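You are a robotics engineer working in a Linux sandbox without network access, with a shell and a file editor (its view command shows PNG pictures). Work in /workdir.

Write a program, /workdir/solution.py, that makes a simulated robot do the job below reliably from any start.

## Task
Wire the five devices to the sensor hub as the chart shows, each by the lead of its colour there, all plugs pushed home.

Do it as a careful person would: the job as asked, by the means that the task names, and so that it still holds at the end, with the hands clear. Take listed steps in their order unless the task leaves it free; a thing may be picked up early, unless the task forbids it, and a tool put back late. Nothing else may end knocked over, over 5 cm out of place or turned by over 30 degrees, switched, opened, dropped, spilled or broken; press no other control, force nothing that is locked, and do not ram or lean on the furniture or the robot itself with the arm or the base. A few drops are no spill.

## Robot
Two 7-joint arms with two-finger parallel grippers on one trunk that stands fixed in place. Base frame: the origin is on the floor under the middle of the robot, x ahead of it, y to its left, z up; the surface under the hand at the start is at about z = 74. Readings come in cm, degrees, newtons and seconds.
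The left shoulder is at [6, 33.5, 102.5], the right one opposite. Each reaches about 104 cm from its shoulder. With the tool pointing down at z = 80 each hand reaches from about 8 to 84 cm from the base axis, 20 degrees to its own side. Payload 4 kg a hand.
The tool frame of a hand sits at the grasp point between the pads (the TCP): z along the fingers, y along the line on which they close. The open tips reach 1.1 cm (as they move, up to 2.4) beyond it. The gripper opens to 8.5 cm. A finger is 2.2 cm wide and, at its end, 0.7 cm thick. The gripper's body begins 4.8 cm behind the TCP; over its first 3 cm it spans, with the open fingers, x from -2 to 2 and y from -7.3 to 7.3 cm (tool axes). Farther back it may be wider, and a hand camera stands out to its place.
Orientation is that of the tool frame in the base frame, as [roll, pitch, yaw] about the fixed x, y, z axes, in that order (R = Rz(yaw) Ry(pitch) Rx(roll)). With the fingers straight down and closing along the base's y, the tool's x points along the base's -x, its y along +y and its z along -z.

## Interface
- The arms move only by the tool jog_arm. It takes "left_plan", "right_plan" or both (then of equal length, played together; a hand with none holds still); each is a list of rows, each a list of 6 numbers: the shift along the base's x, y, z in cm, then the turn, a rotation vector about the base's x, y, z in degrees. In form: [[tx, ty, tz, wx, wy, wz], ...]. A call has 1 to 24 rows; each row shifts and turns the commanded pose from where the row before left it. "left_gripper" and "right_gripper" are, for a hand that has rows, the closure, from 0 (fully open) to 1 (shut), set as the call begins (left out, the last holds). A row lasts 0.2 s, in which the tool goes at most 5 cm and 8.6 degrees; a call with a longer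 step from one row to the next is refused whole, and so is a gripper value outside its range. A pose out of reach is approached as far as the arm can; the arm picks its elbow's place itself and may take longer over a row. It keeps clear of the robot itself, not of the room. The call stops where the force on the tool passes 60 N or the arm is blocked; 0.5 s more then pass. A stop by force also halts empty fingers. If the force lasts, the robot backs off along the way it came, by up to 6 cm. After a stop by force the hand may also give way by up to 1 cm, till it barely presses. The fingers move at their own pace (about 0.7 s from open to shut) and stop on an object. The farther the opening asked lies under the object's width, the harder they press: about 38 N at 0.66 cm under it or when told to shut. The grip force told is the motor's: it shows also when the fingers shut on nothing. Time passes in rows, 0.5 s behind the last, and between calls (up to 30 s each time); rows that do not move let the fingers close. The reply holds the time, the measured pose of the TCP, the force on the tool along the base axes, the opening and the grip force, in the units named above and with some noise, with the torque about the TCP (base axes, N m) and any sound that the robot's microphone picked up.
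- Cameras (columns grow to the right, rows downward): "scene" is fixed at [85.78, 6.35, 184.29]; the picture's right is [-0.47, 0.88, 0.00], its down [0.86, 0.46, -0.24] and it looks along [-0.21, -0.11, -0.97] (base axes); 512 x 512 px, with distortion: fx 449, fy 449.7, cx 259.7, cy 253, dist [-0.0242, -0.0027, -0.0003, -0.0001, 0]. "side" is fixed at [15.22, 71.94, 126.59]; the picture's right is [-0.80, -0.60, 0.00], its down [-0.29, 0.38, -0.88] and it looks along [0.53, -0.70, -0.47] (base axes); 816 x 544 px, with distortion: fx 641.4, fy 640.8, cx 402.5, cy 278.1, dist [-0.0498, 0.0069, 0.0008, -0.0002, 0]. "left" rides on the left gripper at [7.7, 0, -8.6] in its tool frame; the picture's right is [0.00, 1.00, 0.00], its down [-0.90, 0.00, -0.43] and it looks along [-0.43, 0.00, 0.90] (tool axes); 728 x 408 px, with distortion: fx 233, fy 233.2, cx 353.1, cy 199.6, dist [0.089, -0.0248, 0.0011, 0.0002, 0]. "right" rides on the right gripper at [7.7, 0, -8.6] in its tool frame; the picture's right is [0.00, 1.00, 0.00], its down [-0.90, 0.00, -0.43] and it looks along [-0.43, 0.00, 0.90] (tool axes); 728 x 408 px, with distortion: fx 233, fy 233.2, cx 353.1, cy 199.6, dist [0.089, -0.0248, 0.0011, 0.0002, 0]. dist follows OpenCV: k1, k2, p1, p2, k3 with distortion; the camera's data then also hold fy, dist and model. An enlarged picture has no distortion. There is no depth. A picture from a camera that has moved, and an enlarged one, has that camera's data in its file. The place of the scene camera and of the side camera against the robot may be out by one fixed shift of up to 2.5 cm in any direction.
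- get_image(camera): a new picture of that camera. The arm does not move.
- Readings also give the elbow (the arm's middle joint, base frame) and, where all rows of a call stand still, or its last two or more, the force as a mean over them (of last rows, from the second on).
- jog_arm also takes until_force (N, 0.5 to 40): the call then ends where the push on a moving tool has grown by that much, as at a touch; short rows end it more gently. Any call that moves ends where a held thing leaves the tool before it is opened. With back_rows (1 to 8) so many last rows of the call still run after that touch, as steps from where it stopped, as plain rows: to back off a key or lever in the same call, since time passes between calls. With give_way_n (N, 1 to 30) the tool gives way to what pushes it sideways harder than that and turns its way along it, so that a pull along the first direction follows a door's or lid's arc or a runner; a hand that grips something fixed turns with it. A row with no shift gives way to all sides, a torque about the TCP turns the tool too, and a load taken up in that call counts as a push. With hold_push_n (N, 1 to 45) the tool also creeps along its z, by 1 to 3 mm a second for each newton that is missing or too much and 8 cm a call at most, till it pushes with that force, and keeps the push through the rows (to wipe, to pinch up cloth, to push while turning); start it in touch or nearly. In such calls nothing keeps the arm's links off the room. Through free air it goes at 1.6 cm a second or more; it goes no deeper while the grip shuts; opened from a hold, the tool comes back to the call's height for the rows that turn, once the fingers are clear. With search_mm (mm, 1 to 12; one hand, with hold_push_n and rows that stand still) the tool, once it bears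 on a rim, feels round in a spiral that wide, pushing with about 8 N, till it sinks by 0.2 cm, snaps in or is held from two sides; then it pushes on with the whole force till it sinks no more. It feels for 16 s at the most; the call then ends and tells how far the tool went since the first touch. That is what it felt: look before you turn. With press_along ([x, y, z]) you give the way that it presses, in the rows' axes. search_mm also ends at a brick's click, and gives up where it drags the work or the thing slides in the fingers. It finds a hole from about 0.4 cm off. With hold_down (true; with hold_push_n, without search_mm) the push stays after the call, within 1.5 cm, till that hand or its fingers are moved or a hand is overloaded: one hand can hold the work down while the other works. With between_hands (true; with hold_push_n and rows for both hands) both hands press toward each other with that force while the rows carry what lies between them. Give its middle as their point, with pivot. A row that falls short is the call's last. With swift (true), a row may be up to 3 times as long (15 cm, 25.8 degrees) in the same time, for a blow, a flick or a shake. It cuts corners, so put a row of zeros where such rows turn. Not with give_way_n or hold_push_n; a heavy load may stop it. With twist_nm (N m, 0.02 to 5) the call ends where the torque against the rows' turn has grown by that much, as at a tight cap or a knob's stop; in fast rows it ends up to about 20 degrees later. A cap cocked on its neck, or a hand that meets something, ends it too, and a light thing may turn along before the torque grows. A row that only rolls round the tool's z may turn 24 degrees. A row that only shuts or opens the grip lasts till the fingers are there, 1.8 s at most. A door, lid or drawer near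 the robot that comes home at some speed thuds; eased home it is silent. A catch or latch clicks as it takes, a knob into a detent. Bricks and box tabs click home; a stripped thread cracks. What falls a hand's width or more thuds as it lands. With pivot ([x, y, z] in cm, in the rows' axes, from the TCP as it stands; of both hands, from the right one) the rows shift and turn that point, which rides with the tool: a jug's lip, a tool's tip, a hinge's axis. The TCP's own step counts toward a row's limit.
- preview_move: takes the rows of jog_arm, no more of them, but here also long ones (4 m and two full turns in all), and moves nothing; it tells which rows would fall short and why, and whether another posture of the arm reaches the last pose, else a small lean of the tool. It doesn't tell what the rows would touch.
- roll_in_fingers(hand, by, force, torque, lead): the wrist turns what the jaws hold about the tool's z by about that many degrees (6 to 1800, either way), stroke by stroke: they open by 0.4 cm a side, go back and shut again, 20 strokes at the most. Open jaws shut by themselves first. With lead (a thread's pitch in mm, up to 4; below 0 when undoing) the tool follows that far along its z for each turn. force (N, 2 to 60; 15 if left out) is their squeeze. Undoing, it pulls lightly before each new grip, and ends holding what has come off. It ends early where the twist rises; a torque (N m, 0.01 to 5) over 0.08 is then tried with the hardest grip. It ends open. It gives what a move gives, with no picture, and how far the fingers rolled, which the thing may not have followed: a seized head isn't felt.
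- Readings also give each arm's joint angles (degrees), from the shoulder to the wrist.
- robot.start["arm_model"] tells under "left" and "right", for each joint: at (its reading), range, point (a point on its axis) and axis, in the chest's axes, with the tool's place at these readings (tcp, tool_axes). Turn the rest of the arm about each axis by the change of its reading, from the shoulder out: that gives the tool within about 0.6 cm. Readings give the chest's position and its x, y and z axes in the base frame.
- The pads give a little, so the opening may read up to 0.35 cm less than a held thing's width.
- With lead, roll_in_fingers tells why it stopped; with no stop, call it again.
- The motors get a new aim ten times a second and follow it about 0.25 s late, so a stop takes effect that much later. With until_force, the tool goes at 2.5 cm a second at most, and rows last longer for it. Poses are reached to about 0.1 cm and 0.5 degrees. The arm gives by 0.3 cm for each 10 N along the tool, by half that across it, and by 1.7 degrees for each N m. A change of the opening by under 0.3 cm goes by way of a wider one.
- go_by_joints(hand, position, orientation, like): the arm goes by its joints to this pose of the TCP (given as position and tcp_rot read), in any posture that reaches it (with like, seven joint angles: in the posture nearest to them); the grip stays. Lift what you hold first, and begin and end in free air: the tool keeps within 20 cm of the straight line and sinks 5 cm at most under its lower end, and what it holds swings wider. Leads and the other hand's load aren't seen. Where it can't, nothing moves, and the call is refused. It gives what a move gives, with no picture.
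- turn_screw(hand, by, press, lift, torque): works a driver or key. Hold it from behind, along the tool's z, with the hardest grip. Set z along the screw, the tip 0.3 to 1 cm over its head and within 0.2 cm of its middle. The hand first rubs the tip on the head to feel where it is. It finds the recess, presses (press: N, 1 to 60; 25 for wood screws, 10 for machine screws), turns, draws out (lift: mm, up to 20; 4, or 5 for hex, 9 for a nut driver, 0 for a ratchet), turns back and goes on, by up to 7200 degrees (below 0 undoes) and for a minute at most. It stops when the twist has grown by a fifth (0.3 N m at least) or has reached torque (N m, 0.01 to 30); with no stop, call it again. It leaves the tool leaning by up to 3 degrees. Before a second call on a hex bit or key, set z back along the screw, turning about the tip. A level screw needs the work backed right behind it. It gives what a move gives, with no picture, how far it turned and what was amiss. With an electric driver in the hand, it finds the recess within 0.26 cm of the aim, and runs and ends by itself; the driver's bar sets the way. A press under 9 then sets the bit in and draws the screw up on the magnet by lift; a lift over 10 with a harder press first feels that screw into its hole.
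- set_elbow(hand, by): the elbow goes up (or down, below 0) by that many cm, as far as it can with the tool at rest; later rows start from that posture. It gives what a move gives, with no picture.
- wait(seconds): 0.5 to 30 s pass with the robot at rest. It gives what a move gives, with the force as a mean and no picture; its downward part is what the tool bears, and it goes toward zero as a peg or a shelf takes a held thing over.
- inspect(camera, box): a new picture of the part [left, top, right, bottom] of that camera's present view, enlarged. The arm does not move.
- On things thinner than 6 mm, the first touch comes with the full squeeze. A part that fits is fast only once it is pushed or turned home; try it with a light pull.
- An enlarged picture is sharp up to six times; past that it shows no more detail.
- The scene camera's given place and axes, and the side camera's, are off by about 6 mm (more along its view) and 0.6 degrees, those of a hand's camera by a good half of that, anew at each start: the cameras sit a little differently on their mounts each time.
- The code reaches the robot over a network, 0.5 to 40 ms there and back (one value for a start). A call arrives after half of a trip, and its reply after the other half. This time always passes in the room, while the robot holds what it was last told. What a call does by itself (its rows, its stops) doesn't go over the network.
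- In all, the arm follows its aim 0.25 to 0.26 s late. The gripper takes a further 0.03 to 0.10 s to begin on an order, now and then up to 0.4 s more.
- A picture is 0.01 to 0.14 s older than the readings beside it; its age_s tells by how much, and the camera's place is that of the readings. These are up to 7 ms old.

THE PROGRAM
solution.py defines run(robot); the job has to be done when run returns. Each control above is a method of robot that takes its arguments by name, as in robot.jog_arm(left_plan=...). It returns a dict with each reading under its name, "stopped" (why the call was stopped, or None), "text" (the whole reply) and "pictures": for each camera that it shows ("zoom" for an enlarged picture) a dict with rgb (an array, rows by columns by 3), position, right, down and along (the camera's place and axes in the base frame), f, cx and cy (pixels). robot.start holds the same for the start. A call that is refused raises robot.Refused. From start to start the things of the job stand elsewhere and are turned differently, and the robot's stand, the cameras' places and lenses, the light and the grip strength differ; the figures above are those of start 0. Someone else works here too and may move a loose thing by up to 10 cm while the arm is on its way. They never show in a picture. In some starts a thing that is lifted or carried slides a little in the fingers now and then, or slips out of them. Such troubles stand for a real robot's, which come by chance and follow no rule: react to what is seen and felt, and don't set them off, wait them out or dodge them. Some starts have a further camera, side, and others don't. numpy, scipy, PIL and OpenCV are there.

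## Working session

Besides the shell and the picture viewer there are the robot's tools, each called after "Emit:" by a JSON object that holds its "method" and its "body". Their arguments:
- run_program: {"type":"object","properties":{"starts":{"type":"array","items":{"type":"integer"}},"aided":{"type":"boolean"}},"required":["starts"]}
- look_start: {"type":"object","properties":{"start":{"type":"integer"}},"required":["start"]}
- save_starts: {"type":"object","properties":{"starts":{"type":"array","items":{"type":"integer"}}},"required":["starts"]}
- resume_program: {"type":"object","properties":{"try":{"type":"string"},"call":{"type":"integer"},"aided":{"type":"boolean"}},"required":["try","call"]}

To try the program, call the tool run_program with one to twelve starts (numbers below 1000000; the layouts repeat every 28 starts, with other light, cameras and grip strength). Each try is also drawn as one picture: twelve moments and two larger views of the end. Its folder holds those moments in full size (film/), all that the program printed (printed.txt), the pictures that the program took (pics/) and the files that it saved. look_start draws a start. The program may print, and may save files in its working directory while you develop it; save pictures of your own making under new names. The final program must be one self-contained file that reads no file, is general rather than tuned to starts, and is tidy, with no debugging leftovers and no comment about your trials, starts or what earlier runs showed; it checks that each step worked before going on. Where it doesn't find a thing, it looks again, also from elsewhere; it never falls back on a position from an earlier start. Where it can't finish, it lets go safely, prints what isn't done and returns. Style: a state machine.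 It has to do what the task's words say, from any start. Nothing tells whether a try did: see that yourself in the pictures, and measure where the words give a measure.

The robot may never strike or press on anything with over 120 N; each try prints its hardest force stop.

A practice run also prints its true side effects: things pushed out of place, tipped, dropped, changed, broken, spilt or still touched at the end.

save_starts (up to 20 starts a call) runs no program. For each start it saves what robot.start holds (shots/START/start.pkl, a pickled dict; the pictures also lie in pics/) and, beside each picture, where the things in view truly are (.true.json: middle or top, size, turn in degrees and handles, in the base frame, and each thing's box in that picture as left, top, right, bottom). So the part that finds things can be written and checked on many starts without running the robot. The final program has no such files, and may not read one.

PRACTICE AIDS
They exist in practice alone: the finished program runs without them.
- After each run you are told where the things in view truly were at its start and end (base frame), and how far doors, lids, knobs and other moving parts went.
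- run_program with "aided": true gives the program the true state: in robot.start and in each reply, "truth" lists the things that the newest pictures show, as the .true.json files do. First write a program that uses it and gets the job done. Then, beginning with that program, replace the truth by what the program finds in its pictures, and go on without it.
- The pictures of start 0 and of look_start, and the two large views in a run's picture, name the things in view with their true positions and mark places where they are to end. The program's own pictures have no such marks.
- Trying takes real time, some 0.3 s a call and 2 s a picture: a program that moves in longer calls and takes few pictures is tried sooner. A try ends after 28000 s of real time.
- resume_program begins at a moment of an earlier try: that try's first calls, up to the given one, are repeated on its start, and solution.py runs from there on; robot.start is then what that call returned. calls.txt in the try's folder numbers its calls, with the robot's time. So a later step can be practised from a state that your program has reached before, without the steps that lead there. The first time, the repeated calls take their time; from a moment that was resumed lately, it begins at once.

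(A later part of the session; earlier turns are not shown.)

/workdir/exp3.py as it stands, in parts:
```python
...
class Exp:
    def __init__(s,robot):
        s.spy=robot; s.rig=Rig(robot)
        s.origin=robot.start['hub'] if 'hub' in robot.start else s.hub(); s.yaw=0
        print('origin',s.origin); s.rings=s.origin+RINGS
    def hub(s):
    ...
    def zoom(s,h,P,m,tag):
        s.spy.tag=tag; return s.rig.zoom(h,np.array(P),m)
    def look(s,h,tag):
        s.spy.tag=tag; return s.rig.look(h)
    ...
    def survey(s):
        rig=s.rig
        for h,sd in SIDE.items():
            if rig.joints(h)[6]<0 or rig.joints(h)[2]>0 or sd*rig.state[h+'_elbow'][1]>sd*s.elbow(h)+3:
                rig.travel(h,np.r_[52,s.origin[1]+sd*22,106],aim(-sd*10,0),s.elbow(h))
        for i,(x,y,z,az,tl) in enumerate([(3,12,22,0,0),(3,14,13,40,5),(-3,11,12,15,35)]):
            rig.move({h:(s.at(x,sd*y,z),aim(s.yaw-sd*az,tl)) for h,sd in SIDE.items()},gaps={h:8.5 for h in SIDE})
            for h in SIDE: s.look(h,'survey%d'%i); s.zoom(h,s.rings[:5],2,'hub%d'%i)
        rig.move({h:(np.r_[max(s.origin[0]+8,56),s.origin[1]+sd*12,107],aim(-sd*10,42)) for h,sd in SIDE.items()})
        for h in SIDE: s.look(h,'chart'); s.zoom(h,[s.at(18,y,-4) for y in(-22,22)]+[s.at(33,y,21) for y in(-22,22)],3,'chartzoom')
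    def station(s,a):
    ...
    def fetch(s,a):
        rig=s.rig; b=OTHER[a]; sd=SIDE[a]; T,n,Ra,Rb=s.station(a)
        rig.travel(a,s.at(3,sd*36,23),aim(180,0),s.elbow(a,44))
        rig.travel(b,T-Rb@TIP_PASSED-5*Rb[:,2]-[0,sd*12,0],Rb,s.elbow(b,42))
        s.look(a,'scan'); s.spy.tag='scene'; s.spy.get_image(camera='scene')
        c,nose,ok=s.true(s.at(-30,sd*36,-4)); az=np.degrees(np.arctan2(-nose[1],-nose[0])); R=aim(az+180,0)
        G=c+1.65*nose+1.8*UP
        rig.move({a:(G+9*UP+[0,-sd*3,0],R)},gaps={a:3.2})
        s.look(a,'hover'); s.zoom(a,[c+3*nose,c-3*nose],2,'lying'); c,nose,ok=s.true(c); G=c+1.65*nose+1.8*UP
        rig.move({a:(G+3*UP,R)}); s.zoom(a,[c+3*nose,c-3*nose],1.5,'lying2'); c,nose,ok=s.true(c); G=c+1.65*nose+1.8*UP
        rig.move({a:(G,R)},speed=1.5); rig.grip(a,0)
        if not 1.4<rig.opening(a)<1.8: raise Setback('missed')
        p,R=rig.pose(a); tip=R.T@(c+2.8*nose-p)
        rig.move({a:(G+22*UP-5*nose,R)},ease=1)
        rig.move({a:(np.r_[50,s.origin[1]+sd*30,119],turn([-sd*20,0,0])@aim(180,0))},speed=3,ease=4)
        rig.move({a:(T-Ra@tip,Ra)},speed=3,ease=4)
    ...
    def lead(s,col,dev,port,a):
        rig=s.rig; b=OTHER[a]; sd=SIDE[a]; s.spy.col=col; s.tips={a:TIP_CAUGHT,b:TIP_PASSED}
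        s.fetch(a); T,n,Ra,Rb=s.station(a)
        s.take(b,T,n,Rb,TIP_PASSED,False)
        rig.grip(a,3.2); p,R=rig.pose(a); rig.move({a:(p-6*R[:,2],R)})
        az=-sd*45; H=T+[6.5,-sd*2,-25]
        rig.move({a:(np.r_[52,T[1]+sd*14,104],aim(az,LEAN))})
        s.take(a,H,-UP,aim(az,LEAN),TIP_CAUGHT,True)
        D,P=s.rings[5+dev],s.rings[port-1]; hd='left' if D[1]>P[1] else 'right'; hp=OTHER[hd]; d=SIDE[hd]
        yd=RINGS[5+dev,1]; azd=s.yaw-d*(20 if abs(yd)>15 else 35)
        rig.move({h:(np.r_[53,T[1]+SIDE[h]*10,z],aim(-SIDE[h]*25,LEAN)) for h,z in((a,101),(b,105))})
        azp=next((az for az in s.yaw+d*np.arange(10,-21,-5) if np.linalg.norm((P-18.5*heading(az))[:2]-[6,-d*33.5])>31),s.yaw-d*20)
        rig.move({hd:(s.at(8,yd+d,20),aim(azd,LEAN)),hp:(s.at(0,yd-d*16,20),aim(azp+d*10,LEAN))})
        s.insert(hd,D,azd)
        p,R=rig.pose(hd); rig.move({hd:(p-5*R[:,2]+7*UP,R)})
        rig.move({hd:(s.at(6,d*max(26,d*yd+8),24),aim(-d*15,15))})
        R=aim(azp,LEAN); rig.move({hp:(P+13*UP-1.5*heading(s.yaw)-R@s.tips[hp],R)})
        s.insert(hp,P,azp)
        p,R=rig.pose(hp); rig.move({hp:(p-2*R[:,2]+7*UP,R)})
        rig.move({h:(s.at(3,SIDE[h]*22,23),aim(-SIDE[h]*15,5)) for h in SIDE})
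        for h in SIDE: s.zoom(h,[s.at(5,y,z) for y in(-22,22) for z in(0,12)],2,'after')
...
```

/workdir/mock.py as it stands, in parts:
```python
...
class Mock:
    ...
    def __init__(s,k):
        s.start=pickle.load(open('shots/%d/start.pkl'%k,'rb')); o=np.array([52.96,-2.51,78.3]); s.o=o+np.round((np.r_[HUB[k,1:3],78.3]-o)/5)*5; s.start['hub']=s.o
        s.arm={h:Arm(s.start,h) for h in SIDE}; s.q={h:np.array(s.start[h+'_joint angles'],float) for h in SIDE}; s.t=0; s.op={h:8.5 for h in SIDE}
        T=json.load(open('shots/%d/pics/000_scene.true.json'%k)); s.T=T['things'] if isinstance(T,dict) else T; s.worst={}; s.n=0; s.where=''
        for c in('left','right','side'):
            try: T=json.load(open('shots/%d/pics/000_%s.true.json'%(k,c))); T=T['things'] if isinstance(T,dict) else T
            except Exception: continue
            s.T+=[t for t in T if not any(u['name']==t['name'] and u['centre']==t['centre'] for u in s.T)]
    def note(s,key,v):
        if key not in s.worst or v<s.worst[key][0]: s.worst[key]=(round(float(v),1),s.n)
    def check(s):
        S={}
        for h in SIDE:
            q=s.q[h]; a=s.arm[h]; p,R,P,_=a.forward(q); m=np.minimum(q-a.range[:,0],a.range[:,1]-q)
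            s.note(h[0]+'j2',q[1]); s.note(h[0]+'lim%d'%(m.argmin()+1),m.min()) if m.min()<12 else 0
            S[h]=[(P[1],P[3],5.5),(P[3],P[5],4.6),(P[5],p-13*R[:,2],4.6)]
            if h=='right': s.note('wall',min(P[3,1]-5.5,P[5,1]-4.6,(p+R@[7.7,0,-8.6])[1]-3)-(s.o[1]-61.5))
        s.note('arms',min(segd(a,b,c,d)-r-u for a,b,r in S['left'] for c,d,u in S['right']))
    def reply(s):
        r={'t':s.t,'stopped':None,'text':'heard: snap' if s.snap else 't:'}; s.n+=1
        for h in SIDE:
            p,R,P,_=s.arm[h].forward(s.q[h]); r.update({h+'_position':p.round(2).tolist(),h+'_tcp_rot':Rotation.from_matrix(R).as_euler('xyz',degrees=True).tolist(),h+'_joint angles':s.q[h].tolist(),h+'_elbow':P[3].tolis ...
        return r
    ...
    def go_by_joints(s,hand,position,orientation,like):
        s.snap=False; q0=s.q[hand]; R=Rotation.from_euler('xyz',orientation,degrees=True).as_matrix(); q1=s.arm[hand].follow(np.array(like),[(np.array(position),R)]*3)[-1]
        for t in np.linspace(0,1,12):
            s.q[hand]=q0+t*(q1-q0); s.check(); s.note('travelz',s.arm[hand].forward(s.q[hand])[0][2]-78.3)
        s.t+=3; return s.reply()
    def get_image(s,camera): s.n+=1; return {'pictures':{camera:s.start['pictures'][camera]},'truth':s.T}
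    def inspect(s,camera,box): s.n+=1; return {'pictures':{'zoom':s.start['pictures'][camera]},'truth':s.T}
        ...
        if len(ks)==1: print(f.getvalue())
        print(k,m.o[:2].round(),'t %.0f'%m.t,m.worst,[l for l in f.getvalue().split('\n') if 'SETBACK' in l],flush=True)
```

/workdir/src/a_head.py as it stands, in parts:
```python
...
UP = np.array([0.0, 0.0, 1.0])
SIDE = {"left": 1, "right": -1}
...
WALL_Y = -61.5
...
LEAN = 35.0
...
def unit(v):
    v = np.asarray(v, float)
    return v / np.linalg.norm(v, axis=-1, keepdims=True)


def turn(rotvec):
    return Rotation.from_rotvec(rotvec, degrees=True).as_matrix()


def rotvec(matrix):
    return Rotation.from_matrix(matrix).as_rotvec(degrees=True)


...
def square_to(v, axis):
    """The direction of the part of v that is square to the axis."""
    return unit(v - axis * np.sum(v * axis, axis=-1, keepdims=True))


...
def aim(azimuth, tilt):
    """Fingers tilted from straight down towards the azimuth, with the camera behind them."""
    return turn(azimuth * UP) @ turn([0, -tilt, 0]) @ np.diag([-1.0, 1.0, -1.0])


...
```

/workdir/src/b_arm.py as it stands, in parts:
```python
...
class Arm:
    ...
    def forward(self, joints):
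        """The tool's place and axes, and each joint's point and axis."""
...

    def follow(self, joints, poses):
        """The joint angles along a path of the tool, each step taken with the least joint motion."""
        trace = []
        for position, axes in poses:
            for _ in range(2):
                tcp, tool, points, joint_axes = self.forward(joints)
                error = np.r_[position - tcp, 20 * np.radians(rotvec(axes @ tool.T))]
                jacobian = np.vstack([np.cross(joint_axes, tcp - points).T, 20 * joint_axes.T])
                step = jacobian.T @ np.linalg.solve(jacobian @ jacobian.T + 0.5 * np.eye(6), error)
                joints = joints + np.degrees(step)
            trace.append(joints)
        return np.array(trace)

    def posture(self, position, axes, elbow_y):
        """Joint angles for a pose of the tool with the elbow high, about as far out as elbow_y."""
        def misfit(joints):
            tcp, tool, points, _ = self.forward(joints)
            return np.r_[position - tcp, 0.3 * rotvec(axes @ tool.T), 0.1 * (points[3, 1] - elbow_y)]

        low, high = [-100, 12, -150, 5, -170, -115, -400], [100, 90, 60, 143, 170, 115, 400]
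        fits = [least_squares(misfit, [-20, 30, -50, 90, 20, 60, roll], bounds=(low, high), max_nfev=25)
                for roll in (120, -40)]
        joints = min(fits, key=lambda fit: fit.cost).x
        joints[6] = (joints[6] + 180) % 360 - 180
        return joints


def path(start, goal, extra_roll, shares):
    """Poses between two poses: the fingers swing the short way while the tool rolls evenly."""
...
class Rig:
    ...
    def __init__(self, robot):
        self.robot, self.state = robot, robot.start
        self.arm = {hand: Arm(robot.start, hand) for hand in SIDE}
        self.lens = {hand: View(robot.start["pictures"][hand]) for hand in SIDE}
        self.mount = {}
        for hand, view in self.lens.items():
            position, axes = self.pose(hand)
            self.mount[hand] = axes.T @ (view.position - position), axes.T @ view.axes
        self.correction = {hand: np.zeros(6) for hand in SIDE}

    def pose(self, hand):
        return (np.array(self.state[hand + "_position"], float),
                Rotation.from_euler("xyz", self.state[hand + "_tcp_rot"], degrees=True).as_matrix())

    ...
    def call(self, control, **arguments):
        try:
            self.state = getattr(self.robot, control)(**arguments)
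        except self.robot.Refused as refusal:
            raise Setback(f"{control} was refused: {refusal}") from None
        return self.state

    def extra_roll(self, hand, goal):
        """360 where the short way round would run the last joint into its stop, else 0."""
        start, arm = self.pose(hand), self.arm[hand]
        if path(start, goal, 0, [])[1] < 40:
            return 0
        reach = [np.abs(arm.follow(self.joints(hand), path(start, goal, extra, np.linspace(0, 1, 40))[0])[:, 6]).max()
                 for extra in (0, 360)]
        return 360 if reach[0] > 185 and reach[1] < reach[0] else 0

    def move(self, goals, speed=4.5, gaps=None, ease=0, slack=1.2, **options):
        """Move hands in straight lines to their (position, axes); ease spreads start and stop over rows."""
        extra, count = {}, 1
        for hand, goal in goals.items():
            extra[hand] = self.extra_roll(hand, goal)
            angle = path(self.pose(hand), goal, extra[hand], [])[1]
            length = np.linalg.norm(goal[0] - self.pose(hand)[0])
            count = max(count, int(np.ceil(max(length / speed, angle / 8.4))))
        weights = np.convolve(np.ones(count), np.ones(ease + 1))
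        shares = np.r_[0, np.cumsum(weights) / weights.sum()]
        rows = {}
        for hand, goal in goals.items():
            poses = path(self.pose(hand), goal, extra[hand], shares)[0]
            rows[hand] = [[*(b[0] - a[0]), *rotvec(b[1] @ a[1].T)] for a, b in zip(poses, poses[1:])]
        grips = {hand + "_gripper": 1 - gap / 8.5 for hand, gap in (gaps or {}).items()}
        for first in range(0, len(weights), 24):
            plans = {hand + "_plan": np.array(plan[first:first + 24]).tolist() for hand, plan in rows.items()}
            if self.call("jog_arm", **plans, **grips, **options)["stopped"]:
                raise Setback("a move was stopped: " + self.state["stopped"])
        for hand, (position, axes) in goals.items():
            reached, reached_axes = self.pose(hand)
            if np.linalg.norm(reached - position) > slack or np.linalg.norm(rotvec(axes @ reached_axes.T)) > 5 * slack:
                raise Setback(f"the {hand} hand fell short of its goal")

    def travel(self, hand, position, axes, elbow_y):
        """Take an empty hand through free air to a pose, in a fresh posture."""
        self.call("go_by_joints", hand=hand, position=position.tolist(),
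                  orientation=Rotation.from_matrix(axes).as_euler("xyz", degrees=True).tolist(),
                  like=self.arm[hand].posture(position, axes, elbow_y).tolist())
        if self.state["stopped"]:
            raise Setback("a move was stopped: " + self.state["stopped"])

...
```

```bash
cd /workdir
python3 - <<'E'
s=open('src/b_arm.py').read()
old=s[s.index('    def follow(self'):s.index('    def posture(self')]
new='''    def jacobian(self, joints):
        tcp, tool, points, axes = self.forward(joints)
        return tcp, tool, np.vstack([np.cross(axes, tcp - points).T, 20 * axes.T])

    def follow(self, joints, poses):
        """The joint angles along a path of the tool, each step taken with the least joint motion."""
        trace = []
        for position, axes in poses:
            for _ in range(2):
                tcp, tool, jacobian = self.jacobian(joints)
                error = np.r_[position - tcp, 20 * np.radians(rotvec(axes @ tool.T))]
                step = jacobian.T @ np.linalg.solve(jacobian @ jacobian.T + 0.5 * np.eye(6), error)
                joints = joints + np.degrees(step)
            trace.append(joints)
        return np.array(trace)

    def elbow(self, joints):
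        return self.forward(joints)[2][3]

    def swivel(self, joints):
        """How far the elbow is swung outwards from its highest place, about the line to the wrist."""
        shoulder, elbow, wrist = self.forward(joints)[2][[1, 3, 5]]
        up = square_to(UP, unit(wrist - shoulder))
        out = self.side * np.cross(up, unit(wrist - shoulder))
        return np.degrees(np.arctan2((elbow - shoulder) @ out, (elbow - shoulder) @ up))

    def swung(self, joints):
        """Postures with the tool at rest and the elbow higher or lower on its side, the nearest first."""
        tcp, tool, jacobian = self.jacobian(joints)
        side, found = np.sign(self.swivel(joints)), []
        for sign in (1, -1):
            posture, way = joints, sign * np.linalg.svd(jacobian)[2][-1]
            for steps in range(1, 16):
                free = np.linalg.svd(self.jacobian(posture)[2])[2][-1]
                way = free * np.sign(free @ way)
                posture = self.follow(posture + 10 * way, [(tcp, tool)])[-1]
                if not 4 < side * self.swivel(posture) < 70 or self.margin(posture) < 2:
                    break
                found.append((steps, posture))
        return [posture for _, posture in sorted(found, key=lambda entry: entry[0])]

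    def margin(self, joints):
        return min((joints - self.range[:, 0]).min(), (self.range[:, 1] - joints).min())

    def strain(self, trace, wall):
        """How far postures come too near a joint's stop, a straight shoulder or wrist, or the wall."""
        nearest = min(self.elbow(joints)[1] for joints in trace[::2]) if self.side < 0 else np.inf
        lacks = [8 - self.margin(trace), 12 - trace[:, 1].min(), 14 - trace[:, 5].min(), 6 * (wall + 8 - nearest)]
        return np.maximum(lacks, 0).sum()

'''
s=s.replace(old,new)
old=s[s.index('    def extra_roll(self'):s.index('    def move(self')]
new='''    def prepare(self, hand, goal):
        """Set the elbow so that the arm can follow a move; gives the extra roll that the move needs."""
        arm, start, joints = self.arm[hand], self.pose(hand), self.joints(hand)
        angle, length = path(start, goal, 0, [])[1], np.linalg.norm(goal[0] - start[0])
        if angle < 10 and length < 4:
            return 0

        def strain(posture, extra):
            steps = 3 + int((angle + extra) / 8 + length / 4)
            poses = path(start, goal, extra, np.linspace(0, 1, steps))[0]
            return arm.strain(arm.follow(posture, poses), self.wall) + extra / 36

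        least, extra = min((strain(joints, extra), extra) for extra in ((0, 360) if angle > 60 else (0,)))
        best = joints
        for posture in arm.swung(joints) if least > extra / 36 else ():
            cost = strain(posture, extra)
            if cost < least - 0.5:
                least, best = cost, posture
            if least <= extra / 36:
                break
        rise = arm.elbow(best)[2] - arm.elbow(joints)[2]
        if abs(rise) > 0.2:
            self.call("set_elbow", hand=hand, by=float(rise))
        return extra

'''
s=s.replace(old,new).replace("extra[hand] = self.extra_roll(hand, goal)","extra[hand] = self.prepare(hand, goal)")
s=s.replace("""        self.correction = {hand: np.zeros(6) for hand in SIDE}
""","""        self.correction = {hand: np.zeros(6) for hand in SIDE}
        self.wall = -np.inf
""")
open('src/b_arm.py','w').write(s)
s=open('mock.py').read()
s=s.replace("    def get_image(","""    def set_elbow(s,hand,by):
        s.snap=False; a=s.arm[hand]; z=a.elbow(s.q[hand])[2]+by; s.q[hand]=min([s.q[hand]]+a.swung(s.q[hand]),key=lambda q:abs(a.elbow(q)[2]-z)); s.check(); s.t+=1.2; s.ne+=1; return s.reply()
    def get_image(""").replace("s.n=0; s.where=''","s.n=0; s.ne=0").replace("'t %.0f'%m.t,","'t %.0f'%m.t,'elb',m.ne,").replace("s.note(h[0]+'j2',q[1]);","s.note(h[0]+'j2',q[1]); s.note(h[0]+'j6',q[5]);").replace("if m.min()<12","if m.min()<6")
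s=s.replace("s.t+=3; return","s.t+=1+np.abs(q1-q0).max()/22; return")
open('mock.py','w').write(s)
s=open('exp3.py').read()
s=s.replace("print('origin',s.origin);","print('origin',s.origin); s.rig.wall=s.origin[1]+WALL_Y;")
old=s[s.index("        for i,(x,y,z,az,tl)"):s.index("        for h in SIDE: s.look(h,'chart')")]
new='''        y0=0.5*s.origin[1]+1; x0=s.origin[0]
        for i,(x,y,z,az,tl,roll) in enumerate([(3,12,22,0,0,0),(3,13,14,0,0,30),(3,13,14,-25,15,-5)]):
            rig.move({h:(np.r_[x0+x,y0+sd*y,78.3+z],turn([-sd*roll,0,0])@aim(s.yaw-sd*az,tl)) for h,sd in SIDE.items()},gaps={h:8.5 for h in SIDE})
            for h in SIDE: s.look(h,'survey%d'%i); s.zoom(h,s.rings[:5],2,'hub%d'%i)
        rig.move({h:(np.r_[max(x0+8,57),y0+sd*11,106],aim(0,40)) for h,sd in SIDE.items()})
'''
s=s.replace(old,new).replace("s.elbow(a,44)","s.elbow(a,44 if a=='left' else 38)")
open('exp3.py','w').write(s)
E
cat src/a_head.py src/b_arm.py src/c_view.py exp3.py > solution.py; export OMP_NUM_THREADS=1 OPENBLAS_NUM_THREADS=1; (python3 mock.py solution.py 0 1 2 3 4 5 7 > m1.txt &  python3 mock.py solution.py 15 16 22 27 12 14 > m2.txt; wait); cat m1.txt m2.txt
```

```text
0 [53. -3.] t 359 elb 13 {'l-speed': (-100.6, 135), 'r-speed': (-172.7, 74), 'lj2': (19.0, 20), 'lj6': (14.0, 175), 'rj2': (10.4, 222), 'rj6': (-0.8, 252), 'wall': (4.3, 161), 'arms': (4.9, 10), 'travelz': (21.7, 138), 'rlim7': (-62.1, 192)} []
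1 [48. -8.] t 369 elb 10 {'lj2': (16.0, 21), 'lj6': (25.2, 240), 'rj2': (6.4, 173), 'rj6': (-11.1, 251), 'wall': (2.6, 222), 'arms': (4.9, 11), 'travelz': (14.4, 0), 'l-speed': (-81.3, 242), 'r-speed': (-123.4, 76), 'rlim7': (-78.6, 188)} []
2 [53.  7.] t 376 elb 18 {'l-speed': (-141.7, 140), 'r-speed': (-98.2, 78), 'lj2': (9.3, 295), 'lj6': (-2.1, 312), 'rj2': (10.8, 228), 'rj6': (10.6, 117), 'wall': (0.7, 6), 'arms': (4.9, 12), 'travelz': (21.5, 264), 'rlim7': (-61.1, 197), 'llim7': (-71.3, 316)} []
3 [48. -3.] t 363 elb 18 {'l-speed': (-120.2, 248), 'r-speed': (-161.9, 76), 'lj2': (14.6, 21), 'lj6': (15.7, 184), 'rj2': (8.5, 124), 'rj6': (-4.3, 120), 'wall': (3.7, 164), 'arms': (4.9, 11), 'travelz': (19.3, 141), 'rlim7': (-79.8, 191)} []
4 [58.  7.] t 376 elb 15 {'l-speed': (-153.5, 134), 'r-speed': (-95.6, 77), 'lj2': (9.3, 292), 'lj6': (1.5, 309), 'rj2': (10.8, 164), 'rj6': (9.8, 119), 'wall': (2.3, 162), 'arms': (4.9, 11), 'travelz': (21.3, 261), 'rlim7': (-54.1, 194), 'llim7': (-55.5, 309)} []
5 [58.  2.] t 357 elb 8 {'lj2': (17.5, 109), 'lj6': (8.9, 236), 'rj2': (10.3, 221), 'rj6': (8.0, 249), 'wall': (2.6, 0), 'arms': (4.9, 11), 'travelz': (21.3, 138), 'l-speed': (-115.1, 135), 'r-speed': (-123.1, 75), 'rlim7': (-55.8, 191)} []
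7 [53.  2.] t 354 elb 10 {'l-speed': (-128.4, 134), 'r-speed': (-133.9, 75), 'lj2': (15.9, 133), 'lj6': (10.7, 174), 'rj2': (10.2, 102), 'rj6': (2.3, 113), 'wall': (3.8, 160), 'arms': (4.9, 10), 'travelz': (20.9, 137), 'rlim7': (-64.7, 191)} []
15 [53. 12.] t 385 elb 25 {'l-speed': (-141.5, 327), 'r-speed': (-102.0, 78), 'lj2': (9.8, 53), 'lj6': (-11.2, 319), 'rj2': (11.4, 232), 'rj6': (10.5, 122), 'wall': (2.2, 152), 'arms': (4.9, 11), 'travelz': (17.5, 145), 'rlim7': (-57.0, 201), 'llim7': (-84.5, 317)} []
16 [48.  7.] t 374 elb 16 {'l-speed': (-139.6, 113), 'r-speed': (-100.7, 77), 'lj2': (8.1, 318), 'lj6': (-6.1, 310), 'rj2': (10.9, 226), 'rj6': (-1.7, 116), 'wall': (1.1, 5), 'arms': (4.9, 11), 'travelz': (21.4, 80), 'rlim7': (-69.6, 196), 'llim7': (-93.3, 310)} []
22 [58. -3.] t 359 elb 12 {'l-speed': (-94.7, 135), 'r-speed': (-147.2, 74), 'lj2': (20.6, 211), 'lj6': (15.2, 239), 'rj2': (10.3, 101), 'rj6': (2.3, 247), 'wall': (4.0, 161), 'arms': (4.9, 10), 'travelz': (22.0, 77), 'rlim7': (-51.0, 192)} []
27 [43. 12.] t 383 elb 23 {'l-speed': (-143.4, 300), 'r-speed': (-106.2, 127), 'lj2': (0.9, 325), 'lj6': (-11.1, 62), 'rj2': (11.2, 228), 'rj6': (15.8, 125), 'wall': (0.8, 5), 'arms': (4.9, 16), 'travelz': (17.2, 143), 'llim7': (-152.3, 316), 'rlim7': (-68.5, 198)} []
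12 [48. -3.] t 376 elb 17 {'lj2': (17.8, 138), 'lj6': (15.8, 184), 'rj2': (8.5, 124), 'rj6': (-4.4, 116), 'wall': (3.5, 6), 'arms': (4.9, 11), 'travelz': (16.2, 0), 'l-speed': (-119.7, 248), 'r-speed': (-161.7, 76), 'rlim7': (-80.0, 191)} []
14 [48.  2.] t 353 elb 10 {'l-speed': (-131.9, 135), 'r-speed': (-144.1, 75), 'lj2': (12.0, 133), 'lj6': (15.7, 231), 'rj2': (10.5, 121), 'rj6': (-3.5, 113), 'wall': (3.6, 161), 'arms': (4.8, 11), 'travelz': (21.2, 138), 'rlim7': (-76.1, 191)} []
```

```bash
cd /workdir && export OMP_NUM_THREADS=1; python3 mock.py solution.py 16 | grep -v -e true -e tip -e depth | sed 's/F \[0, 0, 0\]//g; s/op [0-9.]*//g' | awk '($1>=145&&$1<=205)||($1>=280&&$1<=320)' | cut -c1-200
```

```text
147 jog 169.6 (10) R [41.61, -39.74, 85.5]  q [-33, 27, -30, 117, 20, 41, 6] ey -44  
150 jog 170.7 (10) R [41.61, -42.75, 79.5]  q [-33, 35, -24, 120, 27, 31, 5] ey -46  
152 jog 172.0 (11) R [41.61, -42.74, 76.5]  q [-30, 38, -20, 121, 30, 26, 3] ey -46  
153 jog 172.9 (11) R [41.61, -42.74, 76.5]  q [-30, 38, -20, 121, 30, 26, 3] ey -46  
154 set 174.1 (11) R [41.61, -42.74, 76.5]  q [-27, 38, -16, 121, 24, 25, 8] ey -45  
155 jog 176.2 (11) R [46.43, -41.4, 98.5]  q [-32, 20, -28, 96, 10, 66, 18] ey -41  
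156 jog 179.7 (11) R [50.0, -22.51, 119.0]  q [-19, 21, -32, 61, -9, 97, -12] ey -38  
157 jog 183.2 (11) R [47.27, 4.64, 119.63]  q [-32, 28, -65, 98, -53, 43, 76] ey -44  
158 jog 184.7 (11) L [47.12, 9.44, 127.46]  q [-20, 19, -67, 57, 11, 91, 143] ey 38  
161 jog 185.8 (11) L [47.88, 8.27, 124.43]  q [-20, 19, -67, 63, 12, 85, 142] ey 39  
162 jog 186.9 (11) L [48.26, 7.68, 122.92]  q [-20, 20, -67, 65, 12, 82, 142] ey 39  
164 jog 187.8 (11) L [48.26, 7.68, 122.92]  q [-20, 20, -67, 65, 12, 82, 142] ey 39  
165 jog 188.7 (11) R [47.27, 4.64, 119.63]  q [-32, 28, -65, 98, -53, 43, 76] ey -44  
166 jog 189.8 (11) R [46.78, -0.98, 121.69]  q [-42, 25, -67, 97, -53, 52, 75] ey -45  
167 jog 195.1 (13) R [52.0, -8.0, 104.0]  q [7, 11, -16, 106, -20, 32, -143] ey -33  
168 jog 196.6 (13) R [48.73, 3.22, 97.9]  q [33, 19, -7, 109, -5, 18, -169] ey -26  
171 jog 198.1 (13) R [52.97, 7.46, 97.9]  q [36, 26, -5, 98, -4, 22, -171] ey -23  
173 jog 199.0 (13) R [52.97, 7.46, 97.9]  q [36, 26, -5, 98, -4, 22, -171] ey -23  
174 jog 200.7 (13) L [53.0, 15.99, 105.0]  q [-39, 15, -67, 109, 26, 31, 163] ey 40  R [53.0, -4.01, 101.0]  q [45, 15, 13, 107, 3, 23, -191] ey -25  
175 set 201.9 (14) L [53.0, 15.99, 105.0]  q [-41, 18, -72, 109, 32, 33, 158] ey 42  
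176 jog 203.0 (14) L [55.96, 18.49, 98.3]  q [-40, 30, -67, 112, 41, 25, 167] ey 47  R [47.96, 1.49, 98.29]  q [69, 19, 27, 110, 16, 22, -219] ey -20  
177 set 204.2 (14) L [55.96, 18.49, 98.3]  q [-44, 39, -79, 112, 59, 34, 152] ey 52  
178 jog 205.7 (14) L [57.34, 17.92, 88.31]  q [-30, 41, -55, 117, 84, 17, 128] ey 47  
180 jog 206.8 (14) L [57.34, 17.92, 86.11]  q [-27, 43, -51, 118, 98, 16, 116] ey 47  
181 jog 207.7 (14) L [57.35, 17.92, 86.11]  q [-27, 43, -51, 118, 98, 16, 116] ey 47  
183 jog 209.2 (14) L [57.35, 17.92, 86.11]  q [-27, 43, -51, 118, 98, 16, 116] ey 47  ['heard: snap']
184 jog 210.1 (14) L [57.35, 17.92, 86.11]  q [-27, 43, -51, 118, 98, 16, 116] ey 47  
185 jog 211.4 (14) L [54.53, 19.9, 91.02]  q [-38, 37, -62, 121, 74, 18, 138] ey 49  
187 jog 212.7 (14) L [52.18, 21.54, 102.12]  q [-58, 36, -92, 114, 51, 39, 160] ey 54  
188 jog 214.2 (14) L [53.96, 33.49, 102.3]  q [-52, 37, -81, 94, 42, 67, 160] ey 53  
189 jog 215.7 (14) R [45.72, 15.76, 96.2]  q [83, 36, 32, 87, 13, 38, -239] ey -8  
190 jog 217.2 (14) R [47.22, 15.76, 85.7]  q [81, 46, 32, 92, 12, 25, -243] ey -3  
192 jog 218.3 (14) R [47.22, 15.76, 83.5]  q [81, 49, 32, 92, 12, 22, -244] ey -2  
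193 jog 219.2 (14) R [47.22, 15.76, 83.5]  q [81, 49, 32, 92, 12, 22, -244] ey -2  
195 jog 220.7 (14) R [47.22, 15.76, 83.5]  q [81, 49, 32, 92, 12, 22, -244] ey -2  ['heard: snap']
196 jog 221.6 (14) R [47.22, 15.76, 83.5]  q [81, 49, 32, 92, 12, 22, -244] ey -2  
197 jog 222.9 (14) R [43.83, 15.16, 88.42]  q [87, 42, 34, 95, 13, 27, -245] ey -5  
199 jog 224.0 (14) R [42.7, 14.96, 97.06]  q [88, 34, 34, 90, 14, 39, -241] ey -9  
200 jog 226.1 (14) L [50.96, 29.49, 101.3]  q [-41, 37, -76, 90, 39, 77, 156] ey 50  R [50.96, -14.51, 101.3]  q [37, 23, 22, 86, -9, 68, -180] ey -23  
203 go_ 234.5 (14) R [50.96, -28.51, 101.3]  q [-15, 24, -31, 86, 13, 74, -17] ey -38  
204 go_ 237.2 (15) L [47.11, 21.44, 127.46]  q [-48, 16, -73, 61, 2, 93, 160] ey 42  
280 jog 333.9 (19) R [47.88, 3.72, 124.43]  q [4, 34, -80, 51, 40, 92, 120] ey -32  
281 jog 335.0 (19) R [48.26, 4.31, 122.92]  q [4, 34, -80, 53, 41, 90, 119] ey -32  
283 jog 335.9 (19) R [48.26, 4.31, 122.92]  q [4, 34, -80, 53, 41, 90, 119] ey -32  
284 jog 336.8 (19) L [47.28, 7.35, 119.63]  q [-53, 32, -75, 99, -44, 54, 75] ey 51  
285 jog 337.9 (19) L [46.79, 12.97, 121.68]  q [-62, 32, -76, 96, -42, 63, 74] ey 53  
286 set 339.1 (21) L [46.79, 12.97, 121.68]  q [-63, 43, -91, 96, -25, 55, 60] ey 59  
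287 jog 344.4 (22) L [52.0, 19.99, 104.0]  q [-30, 11, -36, 109, -27, 38, -121] ey 37  
288 jog 345.9 (22) L [48.73, 8.77, 97.9]  q [-5, 14, -32, 118, -16, 17, -144] ey 35  
291 jog 347.6 (22) L [52.97, 4.52, 97.9]  q [7, 20, -23, 109, -9, 19, -154] ey 32  
293 jog 348.5 (22) L [52.97, 4.52, 97.9]  q [7, 20, -23, 109, -9, 19, -154] ey 32  
294 jog 350.2 (22) L [53.0, 15.99, 101.0]  q [7, 9, -11, 115, -7, 21, -167] ey 33  R [53.0, -4.01, 105.0]  q [-16, 32, -78, 101, 64, 52, 121] ey -40  
295 jog 351.7 (22) L [47.96, 3.49, 98.3]  q [51, 14, 10, 115, 29, 21, -227] ey 26  R [55.96, -13.51, 98.3]  q [-28, 35, -73, 111, 73, 41, 116] ey -45  
296 jog 353.2 (22) R [57.25, -12.77, 87.3]  q [-16, 45, -58, 117, 101, 37, 90] ey -42  
298 jog 354.3 (22) R [57.25, -12.76, 85.1]  q [-15, 48, -57, 118, 107, 39, 85] ey -42  
299 jog 355.2 (22) R [57.25, -12.77, 85.1]  q [-15, 48, -57, 118, 107, 39, 85] ey -42  
301 jog 356.7 (22) R [57.25, -12.77, 85.1]  q [-15, 48, -57, 118, 107, 39, 85] ey -42  ['heard: snap']
302 jog 357.6 (22) R [57.25, -12.77, 85.1]  q [-15, 48, -57, 118, 107, 39, 85] ey -42  
303 jog 358.9 (22) R [54.02, -13.95, 90.02]  q [-20, 38, -62, 122, 97, 35, 91] ey -43  
305 jog 360.2 (22) R [51.32, -14.93, 101.11]  q [-38, 27, -82, 116, 64, 39, 121] ey -45  
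306 set 361.4 (22) R [51.32, -14.93, 101.11]  q [-35, 20, -72, 116, 53, 32, 129] ey -42  
307 jog 362.7 (22) R [53.96, -20.51, 102.31]  q [-30, 33, -72, 92, 41, 66, 147] ey -45  
308 jog 363.8 (22) L [45.72, 3.42, 96.2]  q [66, 16, 20, 117, 40, 24, -252] ey 22  
309 jog 365.3 (22) L [47.22, 3.42, 85.7]  q [76, 34, 39, 123, 50, 0, -268] ey 10  
311 jog 366.4 (22) L [47.22, 3.42, 83.5]  q [79, 39, 43, 124, 48, -6, -268] ey 7  
312 jog 367.3 (22) L [47.22, 3.42, 83.5]  q [79, 39, 43, 124, 48, -6, -268] ey 7  
314 jog 368.8 (23) L [47.22, 3.42, 83.5]  q [79, 39, 43, 124, 48, -6, -268] ey 7  ['heard: snap']
315 jog 369.7 (23) L [47.22, 3.42, 83.5]  q [79, 39, 43, 124, 48, -6, -268] ey 7  
316 jog 371.0 (23) L [43.83, 4.02, 88.41]  q [82, 28, 40, 127, 49, 5, -268] ey 13  
318 jog 372.1 (23) L [42.7, 4.22, 97.05]  q [74, 13, 25, 121, 41, 26, -254] ey 24  
319 jog 374.0 (23) L [50.96, 29.49, 101.3]  q [20, 18, 22, 92, -9, 66, -161] ey 29  R [50.96, -14.51, 101.3]  q [-15, 38, -68, 84, 38, 78, 141] ey -40  
```

```bash
cd /workdir && python3 - <<'E'
s=open('exp3.py').read()
s=s.replace("az=-sd*45; H","az=-sd*25; H").replace("rig.move({a:(np.r_[52,T[1]+sd*14,104],aim(az,LEAN))})","rig.travel(a,np.r_[52,T[1]+sd*10,103],aim(az+sd*10,LEAN-5),s.elbow(a))")
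s=s.replace("aim(-SIDE[h]*25,LEAN)) for h,z","aim(-SIDE[h]*15,LEAN)) for h,z")
s=s.replace("(3,13,14,-25,15,-5)","(3,14,14,-25,15,0)").replace("y0+sd*11,106","y0+sd*12,106")
open('exp3.py','w').write(s)
s=open('mock.py').read()
s=s.replace("s.note('travelz',","p,R,_,_=s.arm[hand].forward(s.q[hand]); s.note('cable',min(np.linalg.norm((p+R@v)[:2]-[53,0.7*s.o[1]+.75-SIDE[hand]*2]) for v in([0,0,1],[9,0,-8.6],[0,6,-6],[0,-6,-6]))) if abs(position[2]-103)<.01 else 0; s.note('travelz',")
open('mock.py','w').write(s)
E
cat src/a_head.py src/b_arm.py src/c_view.py exp3.py > solution.py; export OMP_NUM_THREADS=1 OPENBLAS_NUM_THREADS=1; (python3 mock.py solution.py 0 1 2 3 4 5 7 > m1.txt &  python3 mock.py solution.py 15 16 22 27 12 14 > m2.txt; wait); cat m1.txt m2.txt
```

```text
0 [53. -3.] t 339 elb 2 {'l-speed': (-98.2, 131), 'r-speed': (-169.9, 74), 'lj2': (18.3, 15), 'lj6': (15.6, 172), 'rj2': (12.8, 73), 'rj6': (16.0, 289), 'wall': (1.6, 119), 'arms': (9.5, 279), 'travelz': (17.5, 191), 'cable': (8.9, 272)} []
1 [48. -8.] t 350 elb 3 {'lj2': (15.2, 16), 'lj6': (25.5, 232), 'rj2': (13.1, 205), 'rj6': (17.2, 202), 'wall': (4.0, 146), 'arms': (9.5, 280), 'travelz': (14.4, 0), 'l-speed': (-80.5, 234), 'r-speed': (-119.9, 76), 'cable': (8.9, 273)} []
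2 [53.  7.] t 353 elb 14 {'l-speed': (-141.8, 138), 'r-speed': (-98.2, 76), 'lj2': (12.4, 110), 'lj6': (9.3, 181), 'rj2': (20.1, 214), 'rj6': (35.8, 300), 'wall': (0.7, 6), 'arms': (9.5, 291), 'travelz': (20.1, 201), 'cable': (8.9, 284)} []
3 [48. -3.] t 344 elb 7 {'l-speed': (-111.0, 238), 'r-speed': (-157.1, 77), 'lj2': (13.9, 21), 'lj6': (17.6, 228), 'rj2': (11.5, 75), 'rj6': (16.8, 296), 'wall': (0.4, 122), 'arms': (9.5, 284), 'travelz': (17.3, 195), 'cable': (8.9, 277)} []
4 [58.  7.] t 354 elb 12 {'l-speed': (-118.4, 133), 'r-speed': (-95.7, 75), 'lj2': (12.4, 229), 'lj6': (11.2, 238), 'rj2': (18.8, 212), 'rj6': (32.3, 300), 'wall': (2.1, 162), 'arms': (9.5, 289), 'travelz': (20.6, 198), 'cable': (8.9, 282)} []
5 [58.  2.] t 343 elb 1 {'lj2': (15.2, 108), 'lj6': (10.0, 227), 'rj2': (17.5, 205), 'rj6': (18.2, 288), 'wall': (2.0, 119), 'arms': (9.5, 280), 'travelz': (19.3, 192), 'l-speed': (-112.0, 132), 'r-speed': (-121.9, 75), 'cable': (8.9, 273)} []
7 [53.  2.] t 340 elb 3 {'l-speed': (-124.2, 132), 'r-speed': (-132.5, 74), 'lj2': (15.2, 223), 'lj6': (8.5, 169), 'rj2': (17.3, 206), 'rj6': (13.9, 290), 'wall': (0.7, 119), 'arms': (9.5, 281), 'travelz': (18.7, 193), 'cable': (8.9, 274)} []
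15 [53. 12.] t 362 elb 19 {'l-speed': (-136.4, 138), 'r-speed': (-101.3, 75), 'lj2': (11.6, 136), 'lj6': (7.3, 243), 'rj2': (17.1, 92), 'rj6': (18.6, 301), 'wall': (2.2, 148), 'arms': (9.5, 297), 'travelz': (20.0, 267), 'cable': (8.9, 290)} []
16 [48.  7.] t 352 elb 14 {'l-speed': (-133.6, 138), 'r-speed': (-100.8, 76), 'lj2': (12.3, 22), 'lj6': (11.8, 178), 'rj2': (18.1, 154), 'rj6': (24.6, 152), 'wall': (1.1, 5), 'arms': (9.5, 291), 'travelz': (19.6, 202), 'cable': (8.9, 284)} []
22 [58. -3.] t 339 elb 1 {'l-speed': (-92.9, 131), 'r-speed': (-145.1, 74), 'lj2': (19.0, 107), 'lj6': (16.6, 229), 'rj2': (15.3, 90), 'rj6': (8.6, 286), 'wall': (3.0, 118), 'arms': (9.5, 278), 'travelz': (18.1, 191), 'cable': (8.9, 271)} []
27 [43. 12.] t 360 elb 20 {'l-speed': (-119.0, 139), 'r-speed': (-102.2, 77), 'lj2': (11.8, 22), 'lj6': (17.7, 178), 'rj2': (10.9, 308), 'rj6': (16.9, 151), 'wall': (0.8, 5), 'arms': (9.5, 295), 'travelz': (20.7, 228), 'cable': (8.9, 288)} []
12 [48. -3.] t 356 elb 6 {'lj2': (18.2, 33), 'lj6': (17.7, 228), 'rj2': (11.1, 207), 'rj6': (15.3, 205), 'wall': (0.4, 122), 'arms': (9.5, 284), 'travelz': (16.2, 0), 'l-speed': (-110.6, 238), 'r-speed': (-157.0, 77), 'cable': (8.9, 277)} []
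14 [48.  2.] t 344 elb 8 {'l-speed': (-135.2, 134), 'r-speed': (-143.0, 75), 'lj2': (11.9, 134), 'lj6': (14.1, 172), 'rj2': (15.2, 52), 'rj6': (17.0, 297), 'wall': (2.2, 117), 'arms': (9.5, 285), 'travelz': (18.5, 196), 'cable': (8.9, 278)} []
```

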